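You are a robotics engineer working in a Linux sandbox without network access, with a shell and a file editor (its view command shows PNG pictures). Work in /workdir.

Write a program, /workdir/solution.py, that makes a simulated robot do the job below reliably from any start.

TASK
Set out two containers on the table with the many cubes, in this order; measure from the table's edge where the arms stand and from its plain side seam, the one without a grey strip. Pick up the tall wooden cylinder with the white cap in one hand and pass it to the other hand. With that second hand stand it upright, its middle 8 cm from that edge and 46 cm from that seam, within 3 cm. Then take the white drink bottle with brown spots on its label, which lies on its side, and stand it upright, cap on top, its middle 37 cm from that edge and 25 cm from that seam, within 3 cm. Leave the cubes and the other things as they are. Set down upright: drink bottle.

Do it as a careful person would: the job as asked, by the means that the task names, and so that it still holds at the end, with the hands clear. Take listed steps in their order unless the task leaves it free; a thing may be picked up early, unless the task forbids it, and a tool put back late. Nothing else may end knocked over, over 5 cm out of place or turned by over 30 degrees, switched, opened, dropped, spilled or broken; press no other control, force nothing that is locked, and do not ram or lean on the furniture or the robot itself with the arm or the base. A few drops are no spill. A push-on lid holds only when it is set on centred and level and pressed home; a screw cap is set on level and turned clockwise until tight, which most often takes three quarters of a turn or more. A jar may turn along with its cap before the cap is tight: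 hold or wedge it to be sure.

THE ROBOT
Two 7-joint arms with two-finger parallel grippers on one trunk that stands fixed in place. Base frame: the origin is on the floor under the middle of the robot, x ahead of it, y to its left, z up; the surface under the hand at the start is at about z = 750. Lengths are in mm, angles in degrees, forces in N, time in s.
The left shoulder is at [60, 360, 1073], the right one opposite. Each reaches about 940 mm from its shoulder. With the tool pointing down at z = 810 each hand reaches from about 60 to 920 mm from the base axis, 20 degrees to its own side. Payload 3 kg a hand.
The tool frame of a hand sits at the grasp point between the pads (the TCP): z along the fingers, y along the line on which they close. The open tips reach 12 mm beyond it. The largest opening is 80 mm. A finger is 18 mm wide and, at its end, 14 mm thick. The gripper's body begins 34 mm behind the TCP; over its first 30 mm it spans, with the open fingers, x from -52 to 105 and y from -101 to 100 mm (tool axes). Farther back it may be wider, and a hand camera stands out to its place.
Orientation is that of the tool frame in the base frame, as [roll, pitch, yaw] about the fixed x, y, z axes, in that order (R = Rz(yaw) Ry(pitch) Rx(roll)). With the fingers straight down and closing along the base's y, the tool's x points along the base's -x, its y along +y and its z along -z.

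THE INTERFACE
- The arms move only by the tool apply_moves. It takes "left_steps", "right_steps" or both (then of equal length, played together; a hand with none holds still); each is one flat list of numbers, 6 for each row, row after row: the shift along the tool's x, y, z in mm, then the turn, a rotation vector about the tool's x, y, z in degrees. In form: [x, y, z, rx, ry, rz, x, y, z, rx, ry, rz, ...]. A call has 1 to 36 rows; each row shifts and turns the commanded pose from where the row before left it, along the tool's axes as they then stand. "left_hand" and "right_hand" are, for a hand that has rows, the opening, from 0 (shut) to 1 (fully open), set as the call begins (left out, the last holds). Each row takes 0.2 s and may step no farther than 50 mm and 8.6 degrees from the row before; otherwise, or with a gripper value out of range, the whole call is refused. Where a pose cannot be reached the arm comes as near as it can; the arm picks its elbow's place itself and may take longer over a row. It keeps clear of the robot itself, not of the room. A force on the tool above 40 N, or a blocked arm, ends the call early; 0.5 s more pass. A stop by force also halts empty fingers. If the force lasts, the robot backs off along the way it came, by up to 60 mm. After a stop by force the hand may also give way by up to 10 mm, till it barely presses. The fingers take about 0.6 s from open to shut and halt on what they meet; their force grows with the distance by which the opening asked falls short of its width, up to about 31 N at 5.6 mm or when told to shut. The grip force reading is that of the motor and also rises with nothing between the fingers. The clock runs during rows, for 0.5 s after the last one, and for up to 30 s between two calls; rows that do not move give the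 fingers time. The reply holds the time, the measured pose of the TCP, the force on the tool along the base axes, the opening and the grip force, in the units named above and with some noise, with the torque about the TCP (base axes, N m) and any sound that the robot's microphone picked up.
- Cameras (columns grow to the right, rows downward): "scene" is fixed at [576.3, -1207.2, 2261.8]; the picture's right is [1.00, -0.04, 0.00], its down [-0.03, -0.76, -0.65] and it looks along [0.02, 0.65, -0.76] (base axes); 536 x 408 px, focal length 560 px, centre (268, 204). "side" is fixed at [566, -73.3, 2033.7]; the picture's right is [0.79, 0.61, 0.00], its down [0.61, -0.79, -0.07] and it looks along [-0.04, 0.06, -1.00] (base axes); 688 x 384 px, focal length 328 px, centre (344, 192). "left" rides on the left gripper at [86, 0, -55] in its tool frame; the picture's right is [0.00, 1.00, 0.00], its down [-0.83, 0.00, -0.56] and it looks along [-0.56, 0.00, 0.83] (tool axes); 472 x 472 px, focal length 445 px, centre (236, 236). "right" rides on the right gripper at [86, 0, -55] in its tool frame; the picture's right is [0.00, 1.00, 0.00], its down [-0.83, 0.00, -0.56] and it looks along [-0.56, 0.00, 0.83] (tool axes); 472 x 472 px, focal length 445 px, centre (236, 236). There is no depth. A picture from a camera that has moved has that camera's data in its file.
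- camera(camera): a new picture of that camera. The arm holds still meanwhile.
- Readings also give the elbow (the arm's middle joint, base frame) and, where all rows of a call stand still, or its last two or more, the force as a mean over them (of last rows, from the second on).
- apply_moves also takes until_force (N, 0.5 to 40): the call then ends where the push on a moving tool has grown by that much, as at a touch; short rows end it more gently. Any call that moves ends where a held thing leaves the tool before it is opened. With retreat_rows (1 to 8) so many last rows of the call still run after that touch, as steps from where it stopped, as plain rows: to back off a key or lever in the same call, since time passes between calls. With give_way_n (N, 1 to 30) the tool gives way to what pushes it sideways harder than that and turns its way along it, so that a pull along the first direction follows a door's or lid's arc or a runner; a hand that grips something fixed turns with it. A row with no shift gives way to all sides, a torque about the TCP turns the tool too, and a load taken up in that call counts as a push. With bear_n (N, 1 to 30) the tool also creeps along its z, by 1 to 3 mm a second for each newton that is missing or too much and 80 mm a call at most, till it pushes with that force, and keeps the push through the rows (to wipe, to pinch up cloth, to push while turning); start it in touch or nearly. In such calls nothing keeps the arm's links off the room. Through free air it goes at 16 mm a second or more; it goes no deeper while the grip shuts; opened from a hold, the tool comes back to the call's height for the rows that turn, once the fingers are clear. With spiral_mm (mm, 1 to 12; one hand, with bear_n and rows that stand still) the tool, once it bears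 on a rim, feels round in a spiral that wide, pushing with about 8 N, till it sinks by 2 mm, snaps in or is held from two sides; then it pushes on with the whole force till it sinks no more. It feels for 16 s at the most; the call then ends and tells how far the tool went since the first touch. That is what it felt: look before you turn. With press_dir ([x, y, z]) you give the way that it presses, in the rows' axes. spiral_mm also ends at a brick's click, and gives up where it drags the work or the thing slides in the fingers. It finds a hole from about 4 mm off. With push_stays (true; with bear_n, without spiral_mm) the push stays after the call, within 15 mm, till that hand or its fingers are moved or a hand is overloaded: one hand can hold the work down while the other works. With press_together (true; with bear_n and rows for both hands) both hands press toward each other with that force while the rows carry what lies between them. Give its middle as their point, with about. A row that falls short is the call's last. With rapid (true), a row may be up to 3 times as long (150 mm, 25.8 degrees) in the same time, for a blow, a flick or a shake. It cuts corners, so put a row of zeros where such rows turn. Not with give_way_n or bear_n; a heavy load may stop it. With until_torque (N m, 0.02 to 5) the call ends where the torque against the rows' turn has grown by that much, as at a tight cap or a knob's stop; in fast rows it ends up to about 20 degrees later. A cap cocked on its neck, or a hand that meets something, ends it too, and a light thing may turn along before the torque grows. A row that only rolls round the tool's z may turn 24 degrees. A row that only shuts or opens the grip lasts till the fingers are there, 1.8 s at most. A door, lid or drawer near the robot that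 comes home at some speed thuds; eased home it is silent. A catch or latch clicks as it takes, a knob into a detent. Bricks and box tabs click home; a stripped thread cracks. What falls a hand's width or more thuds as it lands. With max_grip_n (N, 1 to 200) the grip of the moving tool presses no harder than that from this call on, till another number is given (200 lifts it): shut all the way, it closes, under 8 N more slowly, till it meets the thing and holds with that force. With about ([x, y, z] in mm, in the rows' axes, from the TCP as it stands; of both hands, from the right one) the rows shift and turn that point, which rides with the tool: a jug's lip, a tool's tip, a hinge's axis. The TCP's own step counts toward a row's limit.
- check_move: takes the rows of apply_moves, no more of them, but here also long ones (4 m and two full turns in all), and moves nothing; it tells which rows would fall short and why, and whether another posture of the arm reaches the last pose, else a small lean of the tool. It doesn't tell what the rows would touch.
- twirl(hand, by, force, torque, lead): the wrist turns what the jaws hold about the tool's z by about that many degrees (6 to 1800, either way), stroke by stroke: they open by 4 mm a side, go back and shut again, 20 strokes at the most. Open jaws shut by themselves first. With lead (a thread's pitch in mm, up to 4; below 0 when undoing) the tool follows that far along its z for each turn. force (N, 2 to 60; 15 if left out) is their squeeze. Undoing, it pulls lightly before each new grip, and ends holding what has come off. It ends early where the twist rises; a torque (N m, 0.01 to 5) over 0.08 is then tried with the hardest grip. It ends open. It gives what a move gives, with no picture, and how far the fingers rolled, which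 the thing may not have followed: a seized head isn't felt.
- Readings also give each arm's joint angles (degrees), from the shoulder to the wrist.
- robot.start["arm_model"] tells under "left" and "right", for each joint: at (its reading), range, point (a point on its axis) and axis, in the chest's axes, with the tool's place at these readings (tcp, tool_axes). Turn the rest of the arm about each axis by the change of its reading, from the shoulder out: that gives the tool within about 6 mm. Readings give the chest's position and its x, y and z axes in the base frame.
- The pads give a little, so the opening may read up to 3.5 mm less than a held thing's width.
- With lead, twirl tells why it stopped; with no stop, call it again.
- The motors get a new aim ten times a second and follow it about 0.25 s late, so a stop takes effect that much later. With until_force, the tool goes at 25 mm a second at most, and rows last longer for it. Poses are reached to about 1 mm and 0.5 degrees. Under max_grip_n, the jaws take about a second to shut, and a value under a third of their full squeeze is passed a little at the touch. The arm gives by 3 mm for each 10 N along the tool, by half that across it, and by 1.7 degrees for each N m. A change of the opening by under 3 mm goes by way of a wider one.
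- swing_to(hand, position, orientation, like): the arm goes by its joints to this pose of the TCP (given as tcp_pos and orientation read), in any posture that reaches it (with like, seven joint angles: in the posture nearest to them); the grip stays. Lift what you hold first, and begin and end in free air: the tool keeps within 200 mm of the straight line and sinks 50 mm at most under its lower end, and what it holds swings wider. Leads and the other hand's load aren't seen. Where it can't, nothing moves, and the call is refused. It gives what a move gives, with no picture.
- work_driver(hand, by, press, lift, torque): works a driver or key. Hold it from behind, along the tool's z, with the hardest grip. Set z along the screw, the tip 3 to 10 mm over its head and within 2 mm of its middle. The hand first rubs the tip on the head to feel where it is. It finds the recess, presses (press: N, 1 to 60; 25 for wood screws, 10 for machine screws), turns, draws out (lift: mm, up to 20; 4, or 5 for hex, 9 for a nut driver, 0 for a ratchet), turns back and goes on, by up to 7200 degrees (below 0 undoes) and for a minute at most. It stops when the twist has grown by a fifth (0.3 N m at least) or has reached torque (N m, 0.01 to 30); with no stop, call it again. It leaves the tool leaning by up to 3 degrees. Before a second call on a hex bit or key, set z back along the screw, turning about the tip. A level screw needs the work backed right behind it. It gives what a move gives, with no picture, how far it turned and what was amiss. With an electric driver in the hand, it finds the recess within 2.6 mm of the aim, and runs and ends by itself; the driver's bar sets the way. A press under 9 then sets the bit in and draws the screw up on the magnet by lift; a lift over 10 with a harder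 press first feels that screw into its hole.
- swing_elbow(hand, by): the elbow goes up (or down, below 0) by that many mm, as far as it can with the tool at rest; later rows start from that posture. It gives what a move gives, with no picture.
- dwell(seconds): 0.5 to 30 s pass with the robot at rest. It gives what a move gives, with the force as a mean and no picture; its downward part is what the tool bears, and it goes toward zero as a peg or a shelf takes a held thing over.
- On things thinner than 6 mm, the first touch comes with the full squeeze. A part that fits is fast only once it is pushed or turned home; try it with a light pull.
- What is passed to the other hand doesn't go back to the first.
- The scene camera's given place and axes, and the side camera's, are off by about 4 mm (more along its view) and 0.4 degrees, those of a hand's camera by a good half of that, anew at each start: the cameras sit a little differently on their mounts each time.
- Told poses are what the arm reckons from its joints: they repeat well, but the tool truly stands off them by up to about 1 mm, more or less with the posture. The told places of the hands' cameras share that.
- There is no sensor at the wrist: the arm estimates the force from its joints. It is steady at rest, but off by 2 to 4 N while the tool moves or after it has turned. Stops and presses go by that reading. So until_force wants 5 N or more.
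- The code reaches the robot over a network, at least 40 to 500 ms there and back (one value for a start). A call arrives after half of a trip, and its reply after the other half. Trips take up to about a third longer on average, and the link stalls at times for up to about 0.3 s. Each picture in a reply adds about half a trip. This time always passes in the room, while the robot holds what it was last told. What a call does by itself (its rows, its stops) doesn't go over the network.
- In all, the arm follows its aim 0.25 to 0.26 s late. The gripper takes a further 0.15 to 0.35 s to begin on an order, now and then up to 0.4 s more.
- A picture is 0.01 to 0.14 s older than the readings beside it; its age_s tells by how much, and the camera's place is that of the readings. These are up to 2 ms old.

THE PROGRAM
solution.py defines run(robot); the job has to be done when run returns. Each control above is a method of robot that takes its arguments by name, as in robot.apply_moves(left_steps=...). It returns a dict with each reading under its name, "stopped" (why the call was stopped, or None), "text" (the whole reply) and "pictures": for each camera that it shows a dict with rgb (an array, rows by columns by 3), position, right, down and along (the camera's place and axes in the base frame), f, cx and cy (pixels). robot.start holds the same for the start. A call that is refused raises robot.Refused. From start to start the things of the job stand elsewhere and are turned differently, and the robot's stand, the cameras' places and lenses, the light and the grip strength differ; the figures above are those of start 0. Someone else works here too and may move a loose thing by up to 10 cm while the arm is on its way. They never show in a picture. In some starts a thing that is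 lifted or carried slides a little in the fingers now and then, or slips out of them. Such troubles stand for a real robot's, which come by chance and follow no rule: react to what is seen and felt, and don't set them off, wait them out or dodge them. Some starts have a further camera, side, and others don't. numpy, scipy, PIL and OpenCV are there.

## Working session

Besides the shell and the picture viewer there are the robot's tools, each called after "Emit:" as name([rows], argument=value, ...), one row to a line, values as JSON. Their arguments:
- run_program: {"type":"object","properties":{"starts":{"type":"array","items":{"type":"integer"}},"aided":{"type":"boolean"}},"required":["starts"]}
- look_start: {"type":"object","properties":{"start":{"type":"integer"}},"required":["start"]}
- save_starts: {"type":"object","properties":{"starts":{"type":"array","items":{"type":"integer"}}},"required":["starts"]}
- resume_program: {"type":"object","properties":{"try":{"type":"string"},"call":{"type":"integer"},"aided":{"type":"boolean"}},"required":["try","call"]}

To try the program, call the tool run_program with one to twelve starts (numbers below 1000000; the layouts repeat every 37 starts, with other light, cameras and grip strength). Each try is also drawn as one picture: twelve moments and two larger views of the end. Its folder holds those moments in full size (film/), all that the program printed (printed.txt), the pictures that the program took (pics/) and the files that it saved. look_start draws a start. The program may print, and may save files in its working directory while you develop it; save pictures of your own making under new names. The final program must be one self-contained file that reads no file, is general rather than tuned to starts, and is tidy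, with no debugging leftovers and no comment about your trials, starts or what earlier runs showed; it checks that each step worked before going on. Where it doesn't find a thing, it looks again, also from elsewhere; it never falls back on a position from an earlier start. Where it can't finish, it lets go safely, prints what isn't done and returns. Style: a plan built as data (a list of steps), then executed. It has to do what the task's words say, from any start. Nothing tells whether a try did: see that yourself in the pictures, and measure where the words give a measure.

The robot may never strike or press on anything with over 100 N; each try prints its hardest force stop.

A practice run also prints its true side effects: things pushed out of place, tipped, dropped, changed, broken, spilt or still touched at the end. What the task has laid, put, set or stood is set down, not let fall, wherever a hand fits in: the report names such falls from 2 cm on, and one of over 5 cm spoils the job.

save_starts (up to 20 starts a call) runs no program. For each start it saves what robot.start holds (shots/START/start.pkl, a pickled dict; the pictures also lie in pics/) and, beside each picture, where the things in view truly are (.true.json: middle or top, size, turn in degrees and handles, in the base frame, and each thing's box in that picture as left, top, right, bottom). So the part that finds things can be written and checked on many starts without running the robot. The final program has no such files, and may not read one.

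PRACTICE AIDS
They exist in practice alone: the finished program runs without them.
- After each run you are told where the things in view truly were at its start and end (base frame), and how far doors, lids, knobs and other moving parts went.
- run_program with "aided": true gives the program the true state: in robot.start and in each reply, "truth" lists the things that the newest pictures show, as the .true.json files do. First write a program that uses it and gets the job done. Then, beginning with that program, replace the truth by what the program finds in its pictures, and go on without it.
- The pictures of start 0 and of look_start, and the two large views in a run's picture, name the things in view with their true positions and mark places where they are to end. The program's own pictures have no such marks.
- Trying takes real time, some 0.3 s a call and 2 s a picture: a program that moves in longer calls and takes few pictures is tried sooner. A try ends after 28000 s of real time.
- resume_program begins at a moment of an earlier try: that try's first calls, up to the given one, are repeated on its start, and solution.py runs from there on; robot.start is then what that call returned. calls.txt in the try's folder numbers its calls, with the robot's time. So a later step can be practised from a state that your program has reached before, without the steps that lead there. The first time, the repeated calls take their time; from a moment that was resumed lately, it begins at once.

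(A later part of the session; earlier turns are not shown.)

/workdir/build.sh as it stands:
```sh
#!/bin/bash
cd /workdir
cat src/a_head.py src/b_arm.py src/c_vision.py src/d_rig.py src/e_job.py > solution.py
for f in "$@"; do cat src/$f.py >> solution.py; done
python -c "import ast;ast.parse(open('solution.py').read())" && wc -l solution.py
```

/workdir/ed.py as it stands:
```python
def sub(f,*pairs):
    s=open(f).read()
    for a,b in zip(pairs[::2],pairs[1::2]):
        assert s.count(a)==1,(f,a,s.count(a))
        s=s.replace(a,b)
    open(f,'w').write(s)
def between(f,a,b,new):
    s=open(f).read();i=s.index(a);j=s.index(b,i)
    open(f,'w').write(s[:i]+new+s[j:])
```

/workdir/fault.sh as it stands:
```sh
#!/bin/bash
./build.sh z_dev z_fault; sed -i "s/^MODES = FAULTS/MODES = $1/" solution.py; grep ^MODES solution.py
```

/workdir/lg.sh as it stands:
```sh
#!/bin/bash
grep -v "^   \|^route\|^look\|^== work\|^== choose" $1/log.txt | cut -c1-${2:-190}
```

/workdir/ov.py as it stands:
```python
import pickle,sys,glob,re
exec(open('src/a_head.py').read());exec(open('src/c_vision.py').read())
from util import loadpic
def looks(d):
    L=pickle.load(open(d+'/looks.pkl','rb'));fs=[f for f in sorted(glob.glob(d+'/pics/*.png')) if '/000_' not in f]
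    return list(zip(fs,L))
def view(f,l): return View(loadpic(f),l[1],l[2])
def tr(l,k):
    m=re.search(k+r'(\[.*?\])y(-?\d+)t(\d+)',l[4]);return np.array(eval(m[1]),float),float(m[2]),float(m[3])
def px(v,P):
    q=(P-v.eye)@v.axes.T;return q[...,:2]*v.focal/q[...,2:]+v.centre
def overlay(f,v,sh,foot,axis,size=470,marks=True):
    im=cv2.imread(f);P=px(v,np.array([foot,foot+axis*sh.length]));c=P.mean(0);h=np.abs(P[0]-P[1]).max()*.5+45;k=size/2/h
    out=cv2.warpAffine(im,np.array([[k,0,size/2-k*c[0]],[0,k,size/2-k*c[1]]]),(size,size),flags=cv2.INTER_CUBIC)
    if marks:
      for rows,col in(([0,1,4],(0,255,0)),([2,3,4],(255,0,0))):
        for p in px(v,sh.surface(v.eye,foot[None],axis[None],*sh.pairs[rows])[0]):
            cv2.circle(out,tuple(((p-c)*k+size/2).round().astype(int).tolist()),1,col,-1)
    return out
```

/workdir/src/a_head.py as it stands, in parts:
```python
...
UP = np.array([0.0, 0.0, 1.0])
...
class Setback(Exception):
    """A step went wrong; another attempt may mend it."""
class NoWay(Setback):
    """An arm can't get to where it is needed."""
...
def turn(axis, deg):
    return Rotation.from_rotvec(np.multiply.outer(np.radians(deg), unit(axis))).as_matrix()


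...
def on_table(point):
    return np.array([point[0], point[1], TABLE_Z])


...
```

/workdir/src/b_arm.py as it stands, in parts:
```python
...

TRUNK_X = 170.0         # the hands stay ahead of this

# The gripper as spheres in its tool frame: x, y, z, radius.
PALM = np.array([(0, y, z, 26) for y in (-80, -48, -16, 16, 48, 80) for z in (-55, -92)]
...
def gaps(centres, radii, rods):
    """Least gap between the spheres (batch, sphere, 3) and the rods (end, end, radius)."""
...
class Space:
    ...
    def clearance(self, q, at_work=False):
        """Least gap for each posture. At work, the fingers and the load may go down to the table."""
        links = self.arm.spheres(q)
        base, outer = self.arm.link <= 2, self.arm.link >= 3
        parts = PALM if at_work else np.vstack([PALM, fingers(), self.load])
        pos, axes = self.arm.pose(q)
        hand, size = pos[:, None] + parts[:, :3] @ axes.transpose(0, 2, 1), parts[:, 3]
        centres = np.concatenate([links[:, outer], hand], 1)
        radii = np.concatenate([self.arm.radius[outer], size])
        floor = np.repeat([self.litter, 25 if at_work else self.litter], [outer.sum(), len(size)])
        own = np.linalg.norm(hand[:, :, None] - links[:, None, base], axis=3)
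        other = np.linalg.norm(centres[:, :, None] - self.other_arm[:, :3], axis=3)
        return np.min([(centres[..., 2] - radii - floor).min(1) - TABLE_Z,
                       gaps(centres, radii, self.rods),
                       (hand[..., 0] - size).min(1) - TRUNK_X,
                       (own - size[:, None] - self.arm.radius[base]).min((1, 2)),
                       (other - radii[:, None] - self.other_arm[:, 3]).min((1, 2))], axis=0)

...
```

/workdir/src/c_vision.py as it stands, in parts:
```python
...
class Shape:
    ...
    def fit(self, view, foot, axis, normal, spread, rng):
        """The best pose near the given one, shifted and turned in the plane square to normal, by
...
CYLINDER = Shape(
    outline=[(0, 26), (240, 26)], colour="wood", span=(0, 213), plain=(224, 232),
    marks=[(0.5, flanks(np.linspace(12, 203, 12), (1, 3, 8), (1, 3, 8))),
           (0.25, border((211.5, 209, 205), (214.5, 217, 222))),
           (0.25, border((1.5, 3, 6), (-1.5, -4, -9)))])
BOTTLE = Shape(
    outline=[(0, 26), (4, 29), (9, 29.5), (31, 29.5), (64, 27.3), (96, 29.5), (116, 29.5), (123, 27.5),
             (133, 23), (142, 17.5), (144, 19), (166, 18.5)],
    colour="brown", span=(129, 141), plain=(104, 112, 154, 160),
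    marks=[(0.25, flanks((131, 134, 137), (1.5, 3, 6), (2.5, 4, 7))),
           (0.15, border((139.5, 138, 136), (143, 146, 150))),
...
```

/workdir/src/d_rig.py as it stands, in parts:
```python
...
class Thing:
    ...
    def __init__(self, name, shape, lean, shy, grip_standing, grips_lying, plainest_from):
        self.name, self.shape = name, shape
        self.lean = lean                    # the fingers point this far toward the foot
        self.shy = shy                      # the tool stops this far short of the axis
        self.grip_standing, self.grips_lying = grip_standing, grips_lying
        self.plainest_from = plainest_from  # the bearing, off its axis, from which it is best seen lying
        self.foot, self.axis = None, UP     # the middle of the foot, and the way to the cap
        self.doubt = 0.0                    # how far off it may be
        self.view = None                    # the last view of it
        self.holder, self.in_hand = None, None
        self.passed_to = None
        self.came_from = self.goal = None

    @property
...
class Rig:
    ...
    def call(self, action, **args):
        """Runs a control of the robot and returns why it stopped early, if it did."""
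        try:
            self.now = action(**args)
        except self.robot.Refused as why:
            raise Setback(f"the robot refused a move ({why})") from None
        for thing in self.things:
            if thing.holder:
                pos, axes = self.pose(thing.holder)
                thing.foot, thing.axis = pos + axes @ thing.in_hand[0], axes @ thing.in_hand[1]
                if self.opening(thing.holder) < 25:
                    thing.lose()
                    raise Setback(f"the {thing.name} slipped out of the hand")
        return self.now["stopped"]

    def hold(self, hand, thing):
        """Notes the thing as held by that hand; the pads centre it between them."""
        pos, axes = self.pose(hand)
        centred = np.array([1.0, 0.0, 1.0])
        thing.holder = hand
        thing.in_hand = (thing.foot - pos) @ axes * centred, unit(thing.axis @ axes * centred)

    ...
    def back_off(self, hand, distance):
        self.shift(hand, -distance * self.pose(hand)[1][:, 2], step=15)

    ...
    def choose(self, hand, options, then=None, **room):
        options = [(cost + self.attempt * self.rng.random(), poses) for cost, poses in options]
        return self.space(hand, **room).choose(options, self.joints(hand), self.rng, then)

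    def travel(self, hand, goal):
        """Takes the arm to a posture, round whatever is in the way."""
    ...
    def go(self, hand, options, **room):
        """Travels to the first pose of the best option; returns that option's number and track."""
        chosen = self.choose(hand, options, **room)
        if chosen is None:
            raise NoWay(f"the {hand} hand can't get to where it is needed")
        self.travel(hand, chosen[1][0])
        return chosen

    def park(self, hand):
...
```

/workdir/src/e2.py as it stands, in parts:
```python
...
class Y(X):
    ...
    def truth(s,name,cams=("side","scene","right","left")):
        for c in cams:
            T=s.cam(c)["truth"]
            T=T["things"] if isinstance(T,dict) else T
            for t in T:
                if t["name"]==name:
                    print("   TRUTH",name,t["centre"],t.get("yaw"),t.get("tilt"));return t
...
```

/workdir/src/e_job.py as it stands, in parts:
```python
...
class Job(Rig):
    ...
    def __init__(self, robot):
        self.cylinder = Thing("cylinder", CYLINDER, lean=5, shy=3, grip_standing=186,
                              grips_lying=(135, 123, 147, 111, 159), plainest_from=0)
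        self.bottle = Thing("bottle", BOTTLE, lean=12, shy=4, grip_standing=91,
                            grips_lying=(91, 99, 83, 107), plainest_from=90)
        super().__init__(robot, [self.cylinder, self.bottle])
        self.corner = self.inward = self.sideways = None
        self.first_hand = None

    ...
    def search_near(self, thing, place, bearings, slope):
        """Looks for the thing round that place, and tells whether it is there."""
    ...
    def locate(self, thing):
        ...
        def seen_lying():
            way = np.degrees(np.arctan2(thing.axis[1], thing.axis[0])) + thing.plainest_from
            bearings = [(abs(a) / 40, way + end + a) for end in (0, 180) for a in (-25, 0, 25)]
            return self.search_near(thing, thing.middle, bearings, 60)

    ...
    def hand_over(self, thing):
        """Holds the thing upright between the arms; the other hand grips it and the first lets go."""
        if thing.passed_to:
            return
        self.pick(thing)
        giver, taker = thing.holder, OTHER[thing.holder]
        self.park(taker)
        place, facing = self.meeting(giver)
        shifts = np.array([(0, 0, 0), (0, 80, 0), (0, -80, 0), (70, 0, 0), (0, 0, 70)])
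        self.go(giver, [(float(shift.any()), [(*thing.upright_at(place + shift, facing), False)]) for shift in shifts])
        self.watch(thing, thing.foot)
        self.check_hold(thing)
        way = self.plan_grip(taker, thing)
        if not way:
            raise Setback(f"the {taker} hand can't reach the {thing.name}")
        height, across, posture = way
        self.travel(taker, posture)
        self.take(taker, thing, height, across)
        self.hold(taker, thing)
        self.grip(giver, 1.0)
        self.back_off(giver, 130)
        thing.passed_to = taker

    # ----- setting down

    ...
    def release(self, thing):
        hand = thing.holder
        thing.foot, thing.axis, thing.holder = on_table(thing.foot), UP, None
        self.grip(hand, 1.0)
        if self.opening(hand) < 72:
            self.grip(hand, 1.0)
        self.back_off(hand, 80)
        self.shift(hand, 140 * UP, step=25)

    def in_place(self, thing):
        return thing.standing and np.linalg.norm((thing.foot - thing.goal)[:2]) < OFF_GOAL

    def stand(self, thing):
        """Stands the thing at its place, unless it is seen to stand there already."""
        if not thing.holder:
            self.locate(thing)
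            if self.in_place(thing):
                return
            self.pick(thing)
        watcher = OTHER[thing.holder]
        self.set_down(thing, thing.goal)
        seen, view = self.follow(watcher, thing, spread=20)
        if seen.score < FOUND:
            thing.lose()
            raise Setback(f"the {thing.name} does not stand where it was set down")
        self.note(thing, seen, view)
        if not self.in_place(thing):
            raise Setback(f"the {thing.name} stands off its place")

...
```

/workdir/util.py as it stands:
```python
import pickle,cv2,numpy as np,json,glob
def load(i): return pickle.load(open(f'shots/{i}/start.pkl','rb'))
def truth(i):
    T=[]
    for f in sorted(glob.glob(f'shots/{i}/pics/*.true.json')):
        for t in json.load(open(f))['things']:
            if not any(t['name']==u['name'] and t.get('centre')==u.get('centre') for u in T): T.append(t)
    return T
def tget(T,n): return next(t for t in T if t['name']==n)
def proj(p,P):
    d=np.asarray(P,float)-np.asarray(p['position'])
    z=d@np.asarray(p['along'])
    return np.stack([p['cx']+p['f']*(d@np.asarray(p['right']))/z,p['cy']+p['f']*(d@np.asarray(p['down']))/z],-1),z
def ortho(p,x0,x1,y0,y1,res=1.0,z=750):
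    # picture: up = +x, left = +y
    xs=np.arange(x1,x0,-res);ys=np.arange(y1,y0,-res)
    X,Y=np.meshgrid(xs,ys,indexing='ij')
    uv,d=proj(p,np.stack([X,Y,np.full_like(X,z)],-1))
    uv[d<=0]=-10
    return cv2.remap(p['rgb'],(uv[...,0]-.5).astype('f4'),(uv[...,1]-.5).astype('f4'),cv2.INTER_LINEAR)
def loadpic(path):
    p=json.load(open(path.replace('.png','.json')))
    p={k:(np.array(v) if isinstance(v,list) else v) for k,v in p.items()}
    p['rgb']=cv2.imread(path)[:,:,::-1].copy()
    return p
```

View /workdir/v/lying.png

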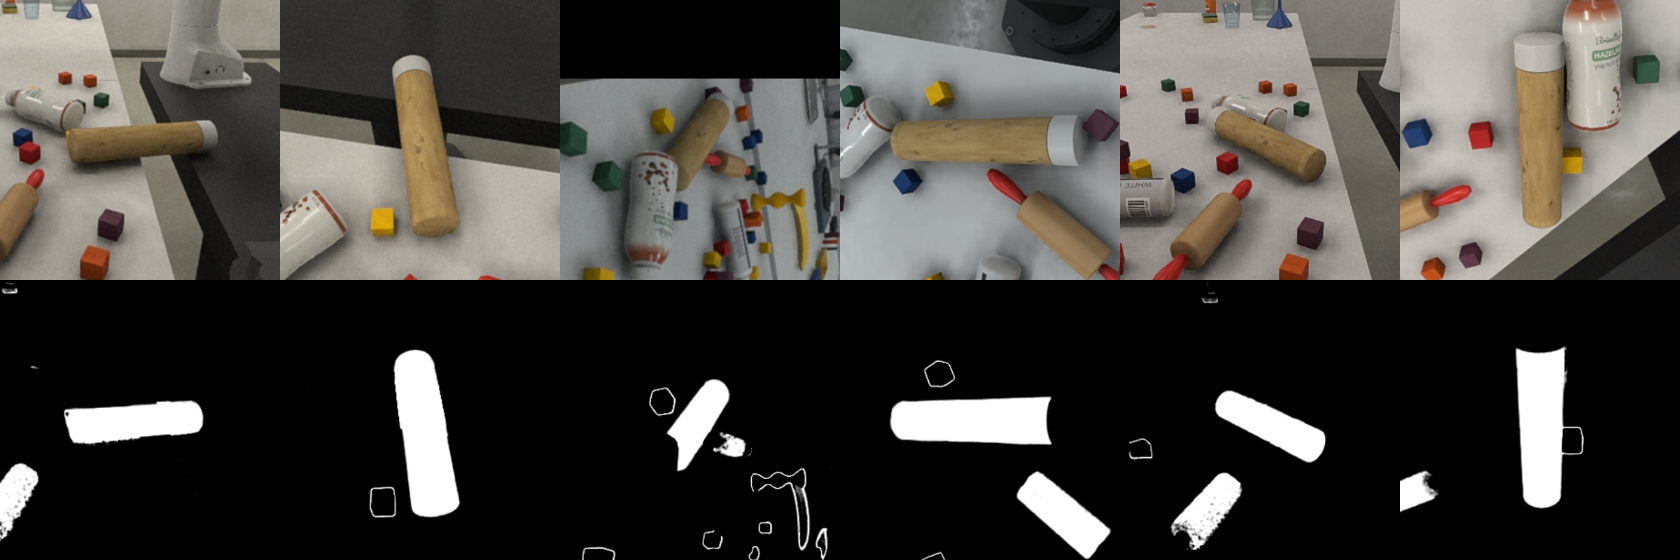

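```bash
cd /workdir; python - <<'EOF'
from ed import *
sub('src/b_arm.py','''TRUNK_X = 170.0         # the hands stay ahead of this
''','''TRUNK_X = 170.0         # the hands stay ahead of this
POST = (np.array([-185.0, 0.0, 0.0]), np.array([-185.0, 0.0, 2500.0]), 100.0)   # the trunk's post, as a rod
''','gaps(centres, radii, self.rods),','gaps(centres, radii, [POST, *self.rods]),')
sub('src/d_rig.py','''            raise Setback(f"the robot refused a move ({why})") from None''','''            raise NoWay(f"the robot refused a move ({why})") from None''',
'''        chosen = self.choose(hand, options, **room)
        if chosen is None:
            raise NoWay(f"the {hand} hand can't get to where it is needed")
        self.travel(hand, chosen[1][0])
        return chosen
''','''        for _ in range(3):
            chosen = self.choose(hand, options, **room)
            if chosen is None:
                break
            with suppress(NoWay):
                self.travel(hand, chosen[1][0])
                return chosen
            barred = options[chosen[0]][1][0][0]
            options = [(cost + 3 * (np.linalg.norm(poses[0][0] - barred) < 100), poses) for cost, poses in options]
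        raise NoWay(f"the {hand} hand can't get to where it is needed")
''','''        self.plainest_from = plainest_from  # the bearing, off its axis, from which it is best seen lying
''','''        self.plainest_from = plainest_from  # lying, it is best seen from this bearing off its axis, and slope
''')
sub('src/e_job.py','plainest_from=0)','plainest_from=(0, 45))','plainest_from=90)','plainest_from=(90, 60))',
'''            way = np.degrees(np.arctan2(thing.axis[1], thing.axis[0])) + thing.plainest_from
''','''            off_axis, slope = thing.plainest_from
            way = np.degrees(np.arctan2(thing.axis[1], thing.axis[0])) + off_axis
''','return self.search_near(thing, thing.middle, bearings, 60)','return self.search_near(thing, thing.middle, bearings, slope)')
EOF
export OMP_NUM_THREADS=1 OPENBLAS_NUM_THREADS=1; (python fake.py $(seq 0 2 36) > /tmp/a.txt 2>&1 & python fake.py $(seq 1 2 36) > /tmp/b.txt 2>&1; wait); cat /tmp/a.txt /tmp/b.txt | grep -vc "ok short 0.*\[''\]"; ./fault.sh '["moved_cylinder+moved_bottle", "off_cylinder+off_bottle"]'
```

```text
0
1246 solution.py
MODES = ["moved_cylinder+moved_bottle", "off_cylinder+off_bottle"]
```

Emit:
run_program(starts=[116,117,118,119], aided=true)

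```text
start 116: the program ran to its end; ended at 222 s after 120 calls; force stops 0; side effects: none; picture: runs/015_start116/film.png
truly, at the start (base frame, mm): wooden cylinder middle [941.0, -125.0, 868.0], turned -70.0 degrees; middle table top [680.0, 0.0, 750.0], turned 90.0 degrees; hazelnut drink bottle middle [414.0, -157.0, 779.0], turned -129.0 degrees; cube middle [553.0, -320.0, 762.0], turned 108.0 degrees; cube middle [612.0, -387.0, 762.0], turned 139.0 degrees; cube middle [715.0, -340.0, 762.0], turned 154.0 degrees; bottle cap middle [473.0, -206.0, 778.0], turned -129.0 degrees; cube middle [517.0, -194.0, 762.0], turned 96.0 degrees; cube middle [720.0, -226.0, 762.0], turned 97.0 degrees; cube middle [444.0, -270.0, 762.0], turned 141.0 degrees; plain wooden block middle [788.0, -298.0, 767.0], turned 119.0 degrees; cube middle [779.0, -357.0, 762.0], turned 152.0 degrees; cube middle [422.0, -7.0, 762.0], turned 147.0 degrees; toy rolling pin middle [427.0, 167.0, 770.0], turned -21.0 degrees; rolling pin handle middle [427.0, 167.0, 770.0], turned to 0.0 degrees (shut 0.0, open 360.0); cube middle [344.0, -28.0, 762.0], turned 132.0 degrees
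truly, at the end (base frame, mm): wooden cylinder middle [329.0, 61.0, 868.0], turned -40.0 degrees; middle table top [680.0, 0.0, 750.0], turned 90.0 degrees; hazelnut drink bottle middle [620.0, -149.0, 831.0], turned -95.0 degrees; white cylinder cap middle [329.0, 61.0, 977.0], turned -40.0 degrees
truly, parts that move: rolling pin handle turns from 0 (shut) to 360 (open) degrees: 0 at the start, 0 to 0 on the way, 0 at the end
STAGED moved_cylinder+moved_bottle
pick up the cylinder: the cylinder is not where it was
pick up the bottle: the bottle is not where it was
Done: both containers stand at their places.

start 117: the program ran to its end; ended at 218 s after 124 calls; force stops 0; side effects: none; picture: runs/015_start117/film.png
truly, at the start (base frame, mm): wooden cylinder middle [864.0, -84.0, 868.0], turned 111.0 degrees; middle table top [680.0, 100.0, 750.0], turned 90.0 degrees; hazelnut drink bottle middle [414.0, -57.0, 779.0], turned -129.0 degrees; glue bottle middle [570.0, 211.0, 774.0], turned -88.0 degrees; cube middle [560.0, 319.0, 787.0], turned 113.0 degrees; nozzle cap middle [667.0, 214.0, 773.0], turned -88.0 degrees; cube middle [590.0, 103.0, 787.0], turned 148.0 degrees; cube middle [561.0, 319.0, 762.0], turned 104.0 degrees; cube middle [553.0, 121.0, 762.0], turned 132.0 degrees; cube middle [527.0, 312.0, 762.0], turned 105.0 degrees; cube middle [604.0, 326.0, 762.0], turned 87.0 degrees; bottle cap middle [800.0, 371.0, 907.0], turned 65.0 degrees; cube middle [591.0, 101.0, 762.0], turned 103.0 degrees; cube middle [685.0, 304.0, 762.0], turned 105.0 degrees; yellow spindle middle [557.0, 430.0, 811.0], turned 90.0 degrees; rolling pin handle middle [427.0, 267.0, 770.0], turned to 0.0 degrees (shut 0.0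, open 360.0)
truly, at the end (base frame, mm): wooden cylinder middle [329.0, 146.0, 868.0], turned 132.0 degrees; middle table top [680.0, 100.0, 750.0], turned 90.0 degrees; hazelnut drink bottle middle [615.0, -47.0, 831.0], turned -105.0 degrees; white cylinder cap middle [329.0, 146.0, 977.0], turned 132.0 degrees; yellow spindle middle [557.0, 430.0, 811.0], turned 90.0 degrees
truly, parts that move: rolling pin handle turns from 0 (shut) to 360 (open) degrees: 0 at the start, 0 to 0 on the way, 0 at the end
STAGED off_cylinder+off_bottle
stand the cylinder at its place: the cylinder slipped out of the hand
stand the bottle at its place: the bottle slipped out of the hand
Done: both containers stand at their places.

start 118: the program ran to its end; ended at 253 s after 150 calls; force stops 0; side effects: none; picture: runs/015_start118/film.png
truly, at the start (base frame, mm): wooden cylinder middle [890.0, -102.0, 868.0], turned 115.0 degrees; middle table top [680.0, 50.0, 750.0], turned 90.0 degrees; hazelnut drink bottle middle [414.0, -107.0, 779.0], turned -129.0 degrees; bottle cap middle [800.0, 321.0, 907.0], turned 65.0 degrees; cube middle [444.0, -220.0, 762.0], turned 141.0 degrees; bottle cap middle [473.0, -156.0, 778.0], turned -129.0 degrees; cube middle [553.0, -270.0, 762.0], turned 108.0 degrees; cube middle [376.0, -325.0, 762.0], turned 123.0 degrees; cube middle [560.0, 269.0, 787.0], turned 113.0 degrees; nozzle cap middle [667.0, 164.0, 773.0], turned -88.0 degrees; glue bottle middle [570.0, 161.0, 774.0], turned -88.0 degrees; cube middle [612.0, -337.0, 762.0], turned 139.0 degrees; cube middle [517.0, -144.0, 762.0], turned 96.0 degrees; cube middle [317.0, -306.0, 762.0], turned 117.0 degrees; yellow spindle middle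 [557.0, 380.0, 811.0], turned 90.0 degrees; mango drink bottle middle [800.0, 321.0, 831.0], turned 65.0 degrees
truly, at the end (base frame, mm): wooden cylinder middle [316.0, 117.0, 868.0], turned -155.0 degrees; middle table top [680.0, 50.0, 750.0], turned 90.0 degrees; hazelnut drink bottle middle [608.0, -94.0, 831.0], turned -85.0 degrees; white cylinder cap middle [316.0, 117.0, 977.0], turned -155.0 degrees; yellow spindle middle [557.0, 380.0, 811.0], turned 90.0 degrees
truly, parts that move: rolling pin handle turns from 0 (shut) to 360 (open) degrees: 0 at the start, 0 to 0 on the way, 0 at the end
STAGED off_cylinder+off_bottle
stand the cylinder at its place: the cylinder slipped out of the hand
stand the bottle at its place: the bottle slipped out of the hand
Done: both containers stand at their places.

start 119: the program ran to its end; ended at 187 s after 99 calls; force stops 0; side effects: none; picture: runs/015_start119/film.png
truly, at the start (base frame, mm): wooden cylinder middle [660.0, -107.0, 868.0], turned -64.0 degrees; middle table top [680.0, 50.0, 750.0], turned 90.0 degrees; hazelnut drink bottle middle [414.0, -107.0, 779.0], turned -129.0 degrees; glue bottle middle [570.0, 161.0, 774.0], turned -88.0 degrees; cube middle [590.0, 53.0, 787.0], turned 148.0 degrees; cube middle [560.0, 268.0, 787.0], turned 113.0 degrees; toy rolling pin middle [427.0, 217.0, 770.0], turned -21.0 degrees; rolling pin handle middle [427.0, 217.0, 770.0], turned to 0.0 degrees (shut 0.0, open 360.0); cube middle [553.0, 70.0, 762.0], turned 132.0 degrees; cube middle [527.0, 262.0, 762.0], turned 105.0 degrees; white cylinder cap middle [660.0, -107.0, 977.0], turned -64.0 degrees; cube middle [591.0, 51.0, 762.0], turned 103.0 degrees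; cube middle [561.0, 268.0, 762.0], turned 104.0 degrees; nozzle cap middle [667.0, 164.0, 773.0], turned -88.0 degrees; cube middle [422.0, 43.0, 762.0], turned 147.0 degrees; cube middle [604.0, 276.0, 762.0], turned 87.0 degrees
truly, at the end (base frame, mm): wooden cylinder middle [325.0, 117.0, 868.0], turned -75.0 degrees; middle table top [680.0, 50.0, 750.0], turned 90.0 degrees; hazelnut drink bottle middle [615.0, -95.0, 831.0], turned -86.0 degrees; white cylinder cap middle [325.0, 117.0, 977.0], turned -75.0 degrees; yellow spindle middle [557.0, 380.0, 811.0], turned 90.0 degrees
truly, parts that move: rolling pin handle turns from 0 (shut) to 360 (open) degrees: 0 at the start, 0 to 0 on the way, 0 at the end
STAGED moved_cylinder+moved_bottle
Done: both containers stand at their places.
```

```bash
cd /workdir; sed -n '/== stand the bottle/,/== make sure that the cyl/p' runs/014_start114/log.txt | sed 's/ w\[[^]]*\]y[-0-9]*t[0-9]*//' | cut -c1-170 | tail -n +51 | grep -v "^route"; for s in 117 118 119; do echo $s; ./lg.sh runs/015_start$s 175 | sed -n '/== pick up the cyl/,$p' | grep -v "^==\|^recov" | sed 's/axis \[[^]]*\]//'; done | grep -v "tilt 90" | head -70
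```

```text
   swing r 253.8 [645, -88, 1037] q [22, 19, -8, 103, 48, 66, 72] dq 1 w 79.5 h[678, -14, 779]y-1t90 
   swing r 255.8 [678, 22, 940] q [66, 57, -52, 69, 31, 77, 110] dq 0 w 79.5 h[678, -14, 779]y-1t90 
look right eye [679, 118, 975] along [-0.01, -0.72, -0.69]
FOLLOW right bottle sc 0.76 mid [678.0, -13.5, 779.5] axis [0.006, 1.0, 0.0] tilt 90.0 apart 2.5 | h[678, -14, 779]y-1t90
   rows r 258.0 [679, 0, 842] q [64, 62, -47, 76, 34, 66, 107]  w 79.5 h[678, -14, 779]y-1t90 
look right eye [680, 94, 877] along [-0.01, -0.72, -0.69]
FOLLOW right bottle sc 0.54 mid [677.6, -12.8, 779.5] axis [0.012, 1.0, 0.0] tilt 90.0 apart 1.1 | h[678, -14, 779]y-1t90
   rows r 259.3 [677, -1, 842] q [65, 61, -47, 77, 34, 65, 107]  w 79.5 h[678, -14, 779]y-1t90 
   rows r 262.4 [678, -13, 784] q [63, 66, -46, 77, 37, 60, 106]  w 79.5 h[678, -14, 779]y-1t90 
   rows r 264.1 [678, -13, 784] q [64, 66, -46, 77, 37, 60, 106]  w 56.1 h[678, -13, 779]y0t90 
   rows r 266.6 [678, -12, 903] q [67, 56, -52, 78, 32, 70, 106]  w 56.1 h[678, -12, 898]y0t90 
   swing r 268.8 [738, -114, 979] q [39, 38, -34, 89, 64, 67, 74] dq 0 w 56.1 h[738, -111, 976]y-40t41 
   swing r 270.4 [709, -85, 940] q [16, 33, -4, 102, 85, 58, 53] dq 1 w 56.0 h[710, -81, 939]y-53t15 
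   swing r 272.0 [666, -55, 953] q [-4, 28, 22, 115, 108, 51, 33] dq 0 w 56.0 h[667, -51, 953]y-66t0 
   swing l 275.6 [509, 260, 1154] q [26, -23, -16, 131, 10, 64, -36] dq 0 w 79.9 h[666, -51, 953]y-66t1 
   swing l 277.5 [593, 152, 1023] q [28, 1, -10, 129, 38, 38, -80] dq 1 w 79.9 h[666, -51, 953]y-66t1 
look left eye [558, 247, 1031] along [0.3, -0.83, -0.47]
FOLLOW left bottle sc 0.83 mid [666.7, -52.0, 956.9] axis [-0.0, -0.006, 1.0] tilt 0.4 apart 4.3 | h[666, -51, 953]y-66t1
   rows r 279.8 [666, -55, 865] q [-2, 40, 20, 111, 109, 52, 24]  w 56.0 h[667, -51, 866]y-66t0 
   rows r 283.4 [666, -55, 830] q [-2, 44, 20, 109, 110, 53, 22]  w 56.0 h[667, -50, 831]y-66t1 stopped in row 14 (right hand): the force on the tool changed by as much a
look left eye [557, 247, 1032] along [0.3, -0.83, -0.47]
FOLLOW left bottle sc 0.70 mid [667.3, -50.7, 834.0] axis [0.002, 0.011, 1.0] tilt 0.6 apart 1.1 | h[667, -50, 831]y-66t1
   rows r 285.0 [665, -56, 830] q [-2, 44, 20, 109, 110, 53, 21]  w 79.9 h[667, -52, 831]y-66t0 
   rows r 286.9 [639, -128, 848] q [-8, 37, 18, 119, 105, 59, 21]  w 79.9 h[667, -52, 831]y-66t0 
   rows r 288.7 [638, -128, 987] q [-10, 18, 20, 125, 103, 58, 36]  w 79.9 h[667, -52, 831]y-66t0 
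look left eye [557, 247, 1032] along [0.3, -0.83, -0.47]
FOLLOW left bottle sc 0.69 mid [666.9, -52.1, 833.0] axis [0.0, 0.0, 1.0] tilt 0.0 apart 0.6 | h[667, -52, 831]y-66t0
== make sure that the cylinder still stands there 288.7 cpu 45
117
FIND wood sc 0.84 mid [871.5, -77.1, 870.0]  tilt 0.0
STAGED off_cylinder+off_bottle
FOLLOW right cylinder sc 0.91 mid [868.9, -80.2, 870.0]  tilt 0.0 apart 4.0 | w[864, -84, 868]y111t0 h[414, -57, 779]y-129t90
FOLLOW right cylinder sc 0.67 mid [867.2, -82.0, 870.0]  tilt 0.0 apart 2.4 | w[864, -84, 868]y111t0 h[414, -57, 779]y-129t90
FOLLOW left cylinder sc 0.94 mid [470.2, -8.4, 988.9]  tilt 0.2 apart 8.1 | w[471, -5, 988]y151t0 h[414, -57, 779]y-129t90
SETBACK the cylinder slipped out of the hand
FIND wood sc 0.92 mid [325.4, 141.3, 870.0]  tilt 0.0
SETBACK the bottle slipped out of the hand
FIND brown sc 0.64 mid [607.3, -89.1, 833.0]  tilt 0.0
FIND brown sc 0.54 mid [606.4, -90.5, 833.0]  tilt 0.0
FOLLOW right bottle sc 0.65 mid [608.4, -88.2, 833.0]  tilt 0.0 apart 3.0 | w[329, 146, 868]y132t0 h[608, -90, 831]y-85t0
FOLLOW right bottle sc 0.52 mid [609.1, -90.5, 833.0]  tilt 0.0 apart 2.4 | w[329, 146, 868]y132t0 h[608, -90, 831]y-85t0
FOLLOW left bottle sc 0.85 mid [613.4, -49.0, 947.3]  tilt 1.4 apart 6.3 | w[329, 146, 868]y132t0 h[614, -48, 946]y-105t1
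FOLLOW left bottle sc 0.79 mid [613.6, -48.5, 832.3]  tilt 0.7 apart 1.2 | w[329, 146, 868]y132t0 h[615, -48, 831]y-105t0
FOLLOW left bottle sc 0.78 mid [611.7, -47.5, 833.0]  tilt 0.0 apart 2.6 | w[329, 146, 868]y132t0 h[615, -47, 831]y-105t0
FIND wood sc 0.94 mid [325.9, 139.9, 870.0]  tilt 0.0
FIND brown sc 0.65 mid [615.4, -44.7, 833.0]  tilt 0.0
END
118
FIND wood sc 0.82 mid [891.0, -96.2, 870.0]  tilt 0.0
STAGED off_cylinder+off_bottle
FOLLOW right cylinder sc 0.97 mid [897.8, -96.9, 870.0]  tilt 0.0 apart 6.8 | w[890, -102, 868]y115t0 h[414, -107, 779]y-129t90
FOLLOW right cylinder sc 0.71 mid [896.0, -98.6, 870.0]  tilt 0.0 apart 2.4 | w[890, -102, 868]y115t0 h[414, -107, 779]y-129t90
FOLLOW left cylinder sc 0.88 mid [470.2, -13.0, 990.9]  tilt 0.3 apart 13.8 | w[469, -7, 989]y154t1 h[414, -107, 779]y-129t90
SETBACK the cylinder slipped out of the hand
FIND wood sc 0.88 mid [312.4, 73.4, 870.0]  tilt 0.0
FIND wood sc 0.91 mid [315.6, 75.3, 870.0]  tilt 0.0
FOLLOW left cylinder sc 0.90 mid [310.3, 84.0, 870.0]  tilt 0.0 apart 10.2 | w[316, 86, 868]y135t0 h[414, -107, 779]y-129t90
FOLLOW left cylinder sc 0.71 mid [314.2, 84.9, 870.0]  tilt 0.0 apart 4.0 | w[316, 86, 868]y135t0 h[414, -107, 779]y-129t90
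FOLLOW right cylinder sc 0.88 mid [316.5, 114.2, 985.4]  tilt 0.2 apart 4.9 | w[317, 118, 988]y-156t0 h[414, -107, 779]y-129t90
FOLLOW right cylinder sc 0.91 mid [316.0, 113.4, 865.5]  tilt 0.1 apart 0.7 | w[316, 117, 868]y-155t0 h[414, -107, 779]y-129t90
FOLLOW right cylinder sc 0.92 mid [310.4, 115.5, 870.0]  tilt 0.0 apart 6.1 | w[316, 117, 868]y-155t0 h[414, -107, 779]y-129t90
SETBACK the bottle slipped out of the hand
FIND brown sc 0.67 mid [610.4, -128.3, 833.0]  tilt 0.0
FIND brown sc 0.69 mid [610.8, -128.8, 833.0]  tilt 0.0
FOLLOW right bottle sc 0.67 mid [609.6, -128.3, 833.0]  tilt 0.0 apart 1.3 | w[316, 117, 868]y-155t0 h[606, -130, 831]y-86t0
FOLLOW right bottle sc 0.51 mid [609.0, -129.4, 833.0]  tilt 0.0 apart 1.3 | w[316, 117, 868]y-155t0 h[606, -130, 831]y-86t0
FOLLOW left bottle sc 0.81 mid [606.8, -97.0, 950.0]  tilt 0.5 apart 4.4 | w[316, 117, 868]y-155t0 h[607, -97, 950]y-86t0
FOLLOW left bottle sc 0.78 mid [608.1, -92.8, 831.1]  tilt 0.4 apart 1.0 | w[316, 117, 868]y-155t0 h[608, -93, 831]y-86t1
FOLLOW left bottle sc 0.75 mid [606.8, -92.4, 833.0]  tilt 0.0 apart 1.3 | w[316, 117, 868]y-155t0 h[608, -94, 831]y-85t0
FIND wood sc 0.88 mid [313.2, 109.9, 870.0]  tilt 0.0
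FIND brown sc 0.69 mid [605.1, -87.8, 833.0]  tilt 0.0
END
119
FIND wood sc 0.93 mid [664.3, -98.8, 870.0]  tilt 0.0
STAGED moved_cylinder+moved_bottle
FOLLOW right cylinder sc 0.97 mid [662.8, -105.2, 870.0]  tilt 0.0 apart 44.2 | w[660, -107, 868]y-64t0 h[414, -107, 779]y-129t90
FOLLOW right cylinder sc 0.73 mid [662.4, -106.2, 870.0]  tilt 0.0 apart 1.1 | w[660, -107, 868]y-64t0 h[414, -107, 779]y-129t90
FOLLOW left cylinder sc 0.95 mid [471.1, -2.2, 991.8]  tilt 0.2 apart 2.6 | w[470, -3, 988]y-55t1 h[414, -107, 779]y-129t90
FOLLOW right cylinder sc 0.93 mid [325.1, 111.6, 987.7]  tilt 0.4 apart 5.0 | w[326, 114, 986]y-75t1 h[414, -107, 779]y-129t90
FOLLOW right cylinder sc 0.93 mid [325.0, 114.1, 870.0]  tilt 0.3 apart 0.9 | w[326, 117, 868]y-75t0 h[414, -107, 779]y-129t90
FOLLOW right cylinder sc 0.97 mid [320.1, 116.8, 870.0]  tilt 0.0 apart 5.5 | w[325, 117, 868]y-75t0 h[414, -107, 779]y-129t90
FOLLOW left bottle sc 0.83 mid [616.9, -93.4, 954.5]  tilt 0.2 apart 2.8 | w[325, 117, 868]y-75t0 h[616, -94, 951]y-85t0
FOLLOW left bottle sc 0.78 mid [615.6, -95.5, 833.6]  tilt 0.5 apart 0.7 | w[325, 117, 868]y-75t0 h[615, -96, 831]y-86t1
FOLLOW left bottle sc 0.78 mid [612.9, -92.2, 833.0]  tilt 0.0 apart 4.2 | w[325, 117, 868]y-75t0 h[615, -95, 831]y-86t0
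FIND wood sc 0.94 mid [322.7, 114.9, 870.0]  tilt 0.0
FIND brown sc 0.72 mid [614.9, -93.8, 833.0]  tilt 0.0
END
```

```bash
cd /workdir; cat > t22.py <<'EOF'
import re,glob,numpy as np,util
E=[];wrong={'wood':[],'brown':[]};right={'wood':[],'brown':[]}
for f in sorted(glob.glob('runs/01[1-9]*/log.txt')):
    s=int(re.search(r'start(\d+)',f)[1]);T=util.truth(s%37);t=util.tget(T,'middle table')['top'];L=open(f).read()
    m=re.search(r'CORNER (\[.*?\]) (\[.*?\])',L);c=eval(m[1]);i=eval(m[2])
    E.append((c[0]-t[0]+430,c[1]-t[1]+400,np.degrees(i[1])))
    tru={}
    for l in L.split('\n'):
        for k,n in (('w','wood'),('h','brown')):
            m=re.search(' '+k+r'(\[.*?\])y',l)
            if m: tru[n]=np.array(eval(m[1]))
        if l.startswith('FIND'):
            n=l.split()[1];sc=float(l.split()[3]);mid=np.array(eval(re.search(r'mid (\[.*?\])',l)[1]))
            if n in tru: (right if np.linalg.norm(mid-tru[n])<25 else wrong)[n].append((sc,s,int(np.linalg.norm(mid-tru[n]))))
E=np.array(E);print(len(E),E.mean(0),E.std(0),E.min(0),E.max(0))
for n in wrong: print(n,'wrong',sorted(wrong[n])[::-1][:14],'\n right',sorted(right[n])[:14])
EOF
python t22.py
```

```text
28 [-4.25       -0.54285714  0.08901309] [2.49091205 2.61116129 0.17939346] [-10.          -4.5         -0.29793805] [0.9        5.         0.49847328]
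wood wrong [(0.8, 115, 34), (0.78, 115, 32), (0.77, 115, 33), (0.77, 115, 29), (0.75, 115, 30), (0.74, 115, 32), (0.74, 115, 31), (0.3, 1, 690), (0.29, 117, 663), (0.29, 116, 695), (0.29, 112, 725), (0.29, 110, 688), (0.29, 109, 679), (0.29, 106, 678)] 
 right [(0.52, 101, 3), (0.53, 102, 2), (0.53, 112, 2), (0.54, 16, 4), (0.54, 102, 4), (0.54, 117, 7), (0.55, 0, 5), (0.55, 116, 5), (0.56, 0, 2), (0.56, 0, 3), (0.56, 0, 5), (0.56, 14, 8), (0.56, 14, 9), (0.56, 104, 4)]
brown wrong [(0.48, 108, 102), (0.48, 13, 105), (0.46, 104, 103), (0.45, 101, 100), (0.38, 0, 75), (0.35, 119, 109), (0.35, 106, 106), (0.34, 116, 107), (0.34, 114, 100), (0.34, 13, 102), (0.34, 0, 104), (0.34, 0, 85), (0.34, 0, 85), (0.33, 117, 105)] 
 right [(0.29, 0, 6), (0.29, 104, 4), (0.29, 113, 8), (0.3, 0, 2), (0.31, 0, 7), (0.31, 0, 7), (0.31, 14, 6), (0.32, 0, 4), (0.33, 107, 4), (0.36, 0, 5), (0.4, 0, 6), (0.4, 0, 8), (0.45, 0, 10), (0.45, 118, 7)]
```

```bash
cd /workdir; python - <<'EOF'
from ed import *
sub('src/d_rig.py','''        self.passed_to = None
''','''        self.passed_to = None
        self.set_down = False               # whether it was last put on the table, not lost from the hand
''','''        thing.holder = hand
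''','''        thing.holder, thing.set_down = hand, False
''')
sub('src/e_job.py','''        self.back_off(giver, 130)
        thing.passed_to = taker
''','''        thing.passed_to = taker
        self.back_off(giver, 130)
''','''        thing.foot, thing.axis, thing.holder = on_table(thing.foot), UP, None
''','''        thing.foot, thing.axis, thing.holder, thing.set_down = on_table(thing.foot), UP, None, True
''','''            if self.in_place(thing):
                return
''','''            if thing.set_down and self.in_place(thing):
                return
''','''unless it is seen to stand there already."""''','''unless it was set down there and is seen to stand there still."""''')
EOF
cat > t23.py <<'EOF'
import re,glob,numpy as np
for f in sorted(glob.glob('runs/01[1-9]*/log.txt')):
    L=open(f).read()
    for k,end in (('w','== pass the'),('h','== stand the bottle')):
        part=L.split(end)[0]
        P=np.array([eval(m) for m in re.findall(' '+k+r'(\[.*?\])y',part)])
        P=P[P[:,2]<P[0,2]+3]
        d=np.linalg.norm(P[:,:2]-P[0,:2],axis=1).max()
        if d>6: print(f,k,round(d))
EOF
python t23.py
cat > t24.py <<'EOF'
from ov import *
rng=np.random.default_rng(0)
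res={}
for d in sorted(glob.glob('runs/013*'))[:8]:
    for f,l in looks(d):
        if not l[3] or not l[3][3]: continue
        name,foot,axis,(pos,axes)=l[3];sh=CYLINDER if name=='cylinder' else BOTTLE;v=view(f,l)
        def follow(foot,axis,spread=20):
            return max([sh.fit(v,foot,axis,axes[:,1],(k*spread,k*spread/3),rng) for k in (.3,1,1)],key=lambda s:s.score)
        ref=follow(foot,axis)
        for off,tilt in ((30,0),(50,0),(75,0),(0,15),(0,30),(30,20)):
            R=turn(axes[:,1],tilt*rng.choice([-1,1]));s=follow(pos+R@(ref.foot+off*ref.axis-pos),R@ref.axis)
            res.setdefault((name,off,tilt),[]).append((np.linalg.norm(s.foot-ref.foot)<4,s.score))
for k,r in res.items():
    r=np.array(r);print(k,len(r),'ok',r[:,0].mean().round(2),'accepted wrong',int(((r[:,0]==0)&(r[:,1]>.42)).sum()),np.sort(r[r[:,0]==0,1])[::-1][:5].round(2))
EOF
python t24.py
```

```text
runs/014_start113/log.txt h 32
runs/014_start114/log.txt h 15
('cylinder', 30, 0) 25 ok 1.0 accepted wrong 0 []
('cylinder', 50, 0) 25 ok 1.0 accepted wrong 0 []
('cylinder', 75, 0) 25 ok 0.92 accepted wrong 2 [0.48 0.45]
('cylinder', 0, 15) 25 ok 1.0 accepted wrong 0 []
('cylinder', 0, 30) 25 ok 0.96 accepted wrong 1 [0.59]
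('cylinder', 30, 20) 25 ok 1.0 accepted wrong 0 []
('bottle', 30, 0) 18 ok 1.0 accepted wrong 0 []
('bottle', 50, 0) 18 ok 0.94 accepted wrong 1 [0.55]
('bottle', 75, 0) 18 ok 0.06 accepted wrong 1 [0.46 0.28 0.27 0.27 0.26]
('bottle', 0, 15) 18 ok 1.0 accepted wrong 0 []
('bottle', 0, 30) 18 ok 0.94 accepted wrong 1 [0.63]
('bottle', 30, 20) 18 ok 1.0 accepted wrong 0 []
```

```bash
cd /workdir; sed -i 's/thing\.set_down/thing.placed/g; s/self\.set_down = False               #/self.placed = False                 #/' src/d_rig.py src/e_job.py; ./build.sh; awk 'length>115{print FILENAME":"FNR": "length": "$0}' src/[a-e]_*.py; python - <<'EOF'
import ast,re
s=open('/workdir/solution.py').read();t=ast.parse(s)
names=set()
for n in ast.walk(t):
    if isinstance(n,(ast.FunctionDef,ast.ClassDef)): names.add(n.name)
    if isinstance(n,ast.Attribute) and isinstance(n.ctx,ast.Store): names.add(n.attr)
    if isinstance(n,ast.Name) and isinstance(n.ctx,ast.Store): names.add(n.id)
print([n for n in names if len(re.findall(r'\b'+n+r'\b',s))<2])
for f in ast.walk(t):
    if isinstance(f,ast.FunctionDef):
        loads={n.id for n in ast.walk(f) if isinstance(n,ast.Name) and isinstance(n.ctx,ast.Load)}
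        st={n.id for n in ast.walk(f) if isinstance(n,ast.Name) and isinstance(n.ctx,ast.Store)}|{a.arg for a in f.args.args}
        u=st-loads-{'_','self'}
        if u: print(f.name,u)
EOF
grep -n "placed" solution.py; grep -n "0\.42\|0\.28" solution.py
```

```text
1136 solution.py
src/d_rig.py:231: 126:                     options.append((cost + 2.0 * hidden + (slope - slopes[0]) / 15, [self.viewpoint(hand, eye, target, top)]))
src/e_job.py:228: 119:         self.go(giver, [(float(shift.any()), [(*thing.upright_at(place + shift, facing), False)]) for shift in shifts])
src/e_job.py:261: 121:             options.append((out_of_sight / 150, [(pos + HOVER * UP, axes, False), (pos, axes, True), (clear, axes, True),
[]
531:        self.placed = False                 # whether it was last put on the table, not lost from the hand
614:        thing.holder, thing.placed = hand, False
1026:        thing.foot, thing.axis, thing.holder, thing.placed = on_table(thing.foot), UP, None, True
1040:            if thing.placed and self.in_place(thing):
876:        if seen.score > 0.42:
913:        if seen.score > 0.42 and thing.apart(seen) < 45:
919:            if seen.score > 0.28 and np.linalg.norm(shift) < 8:
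```

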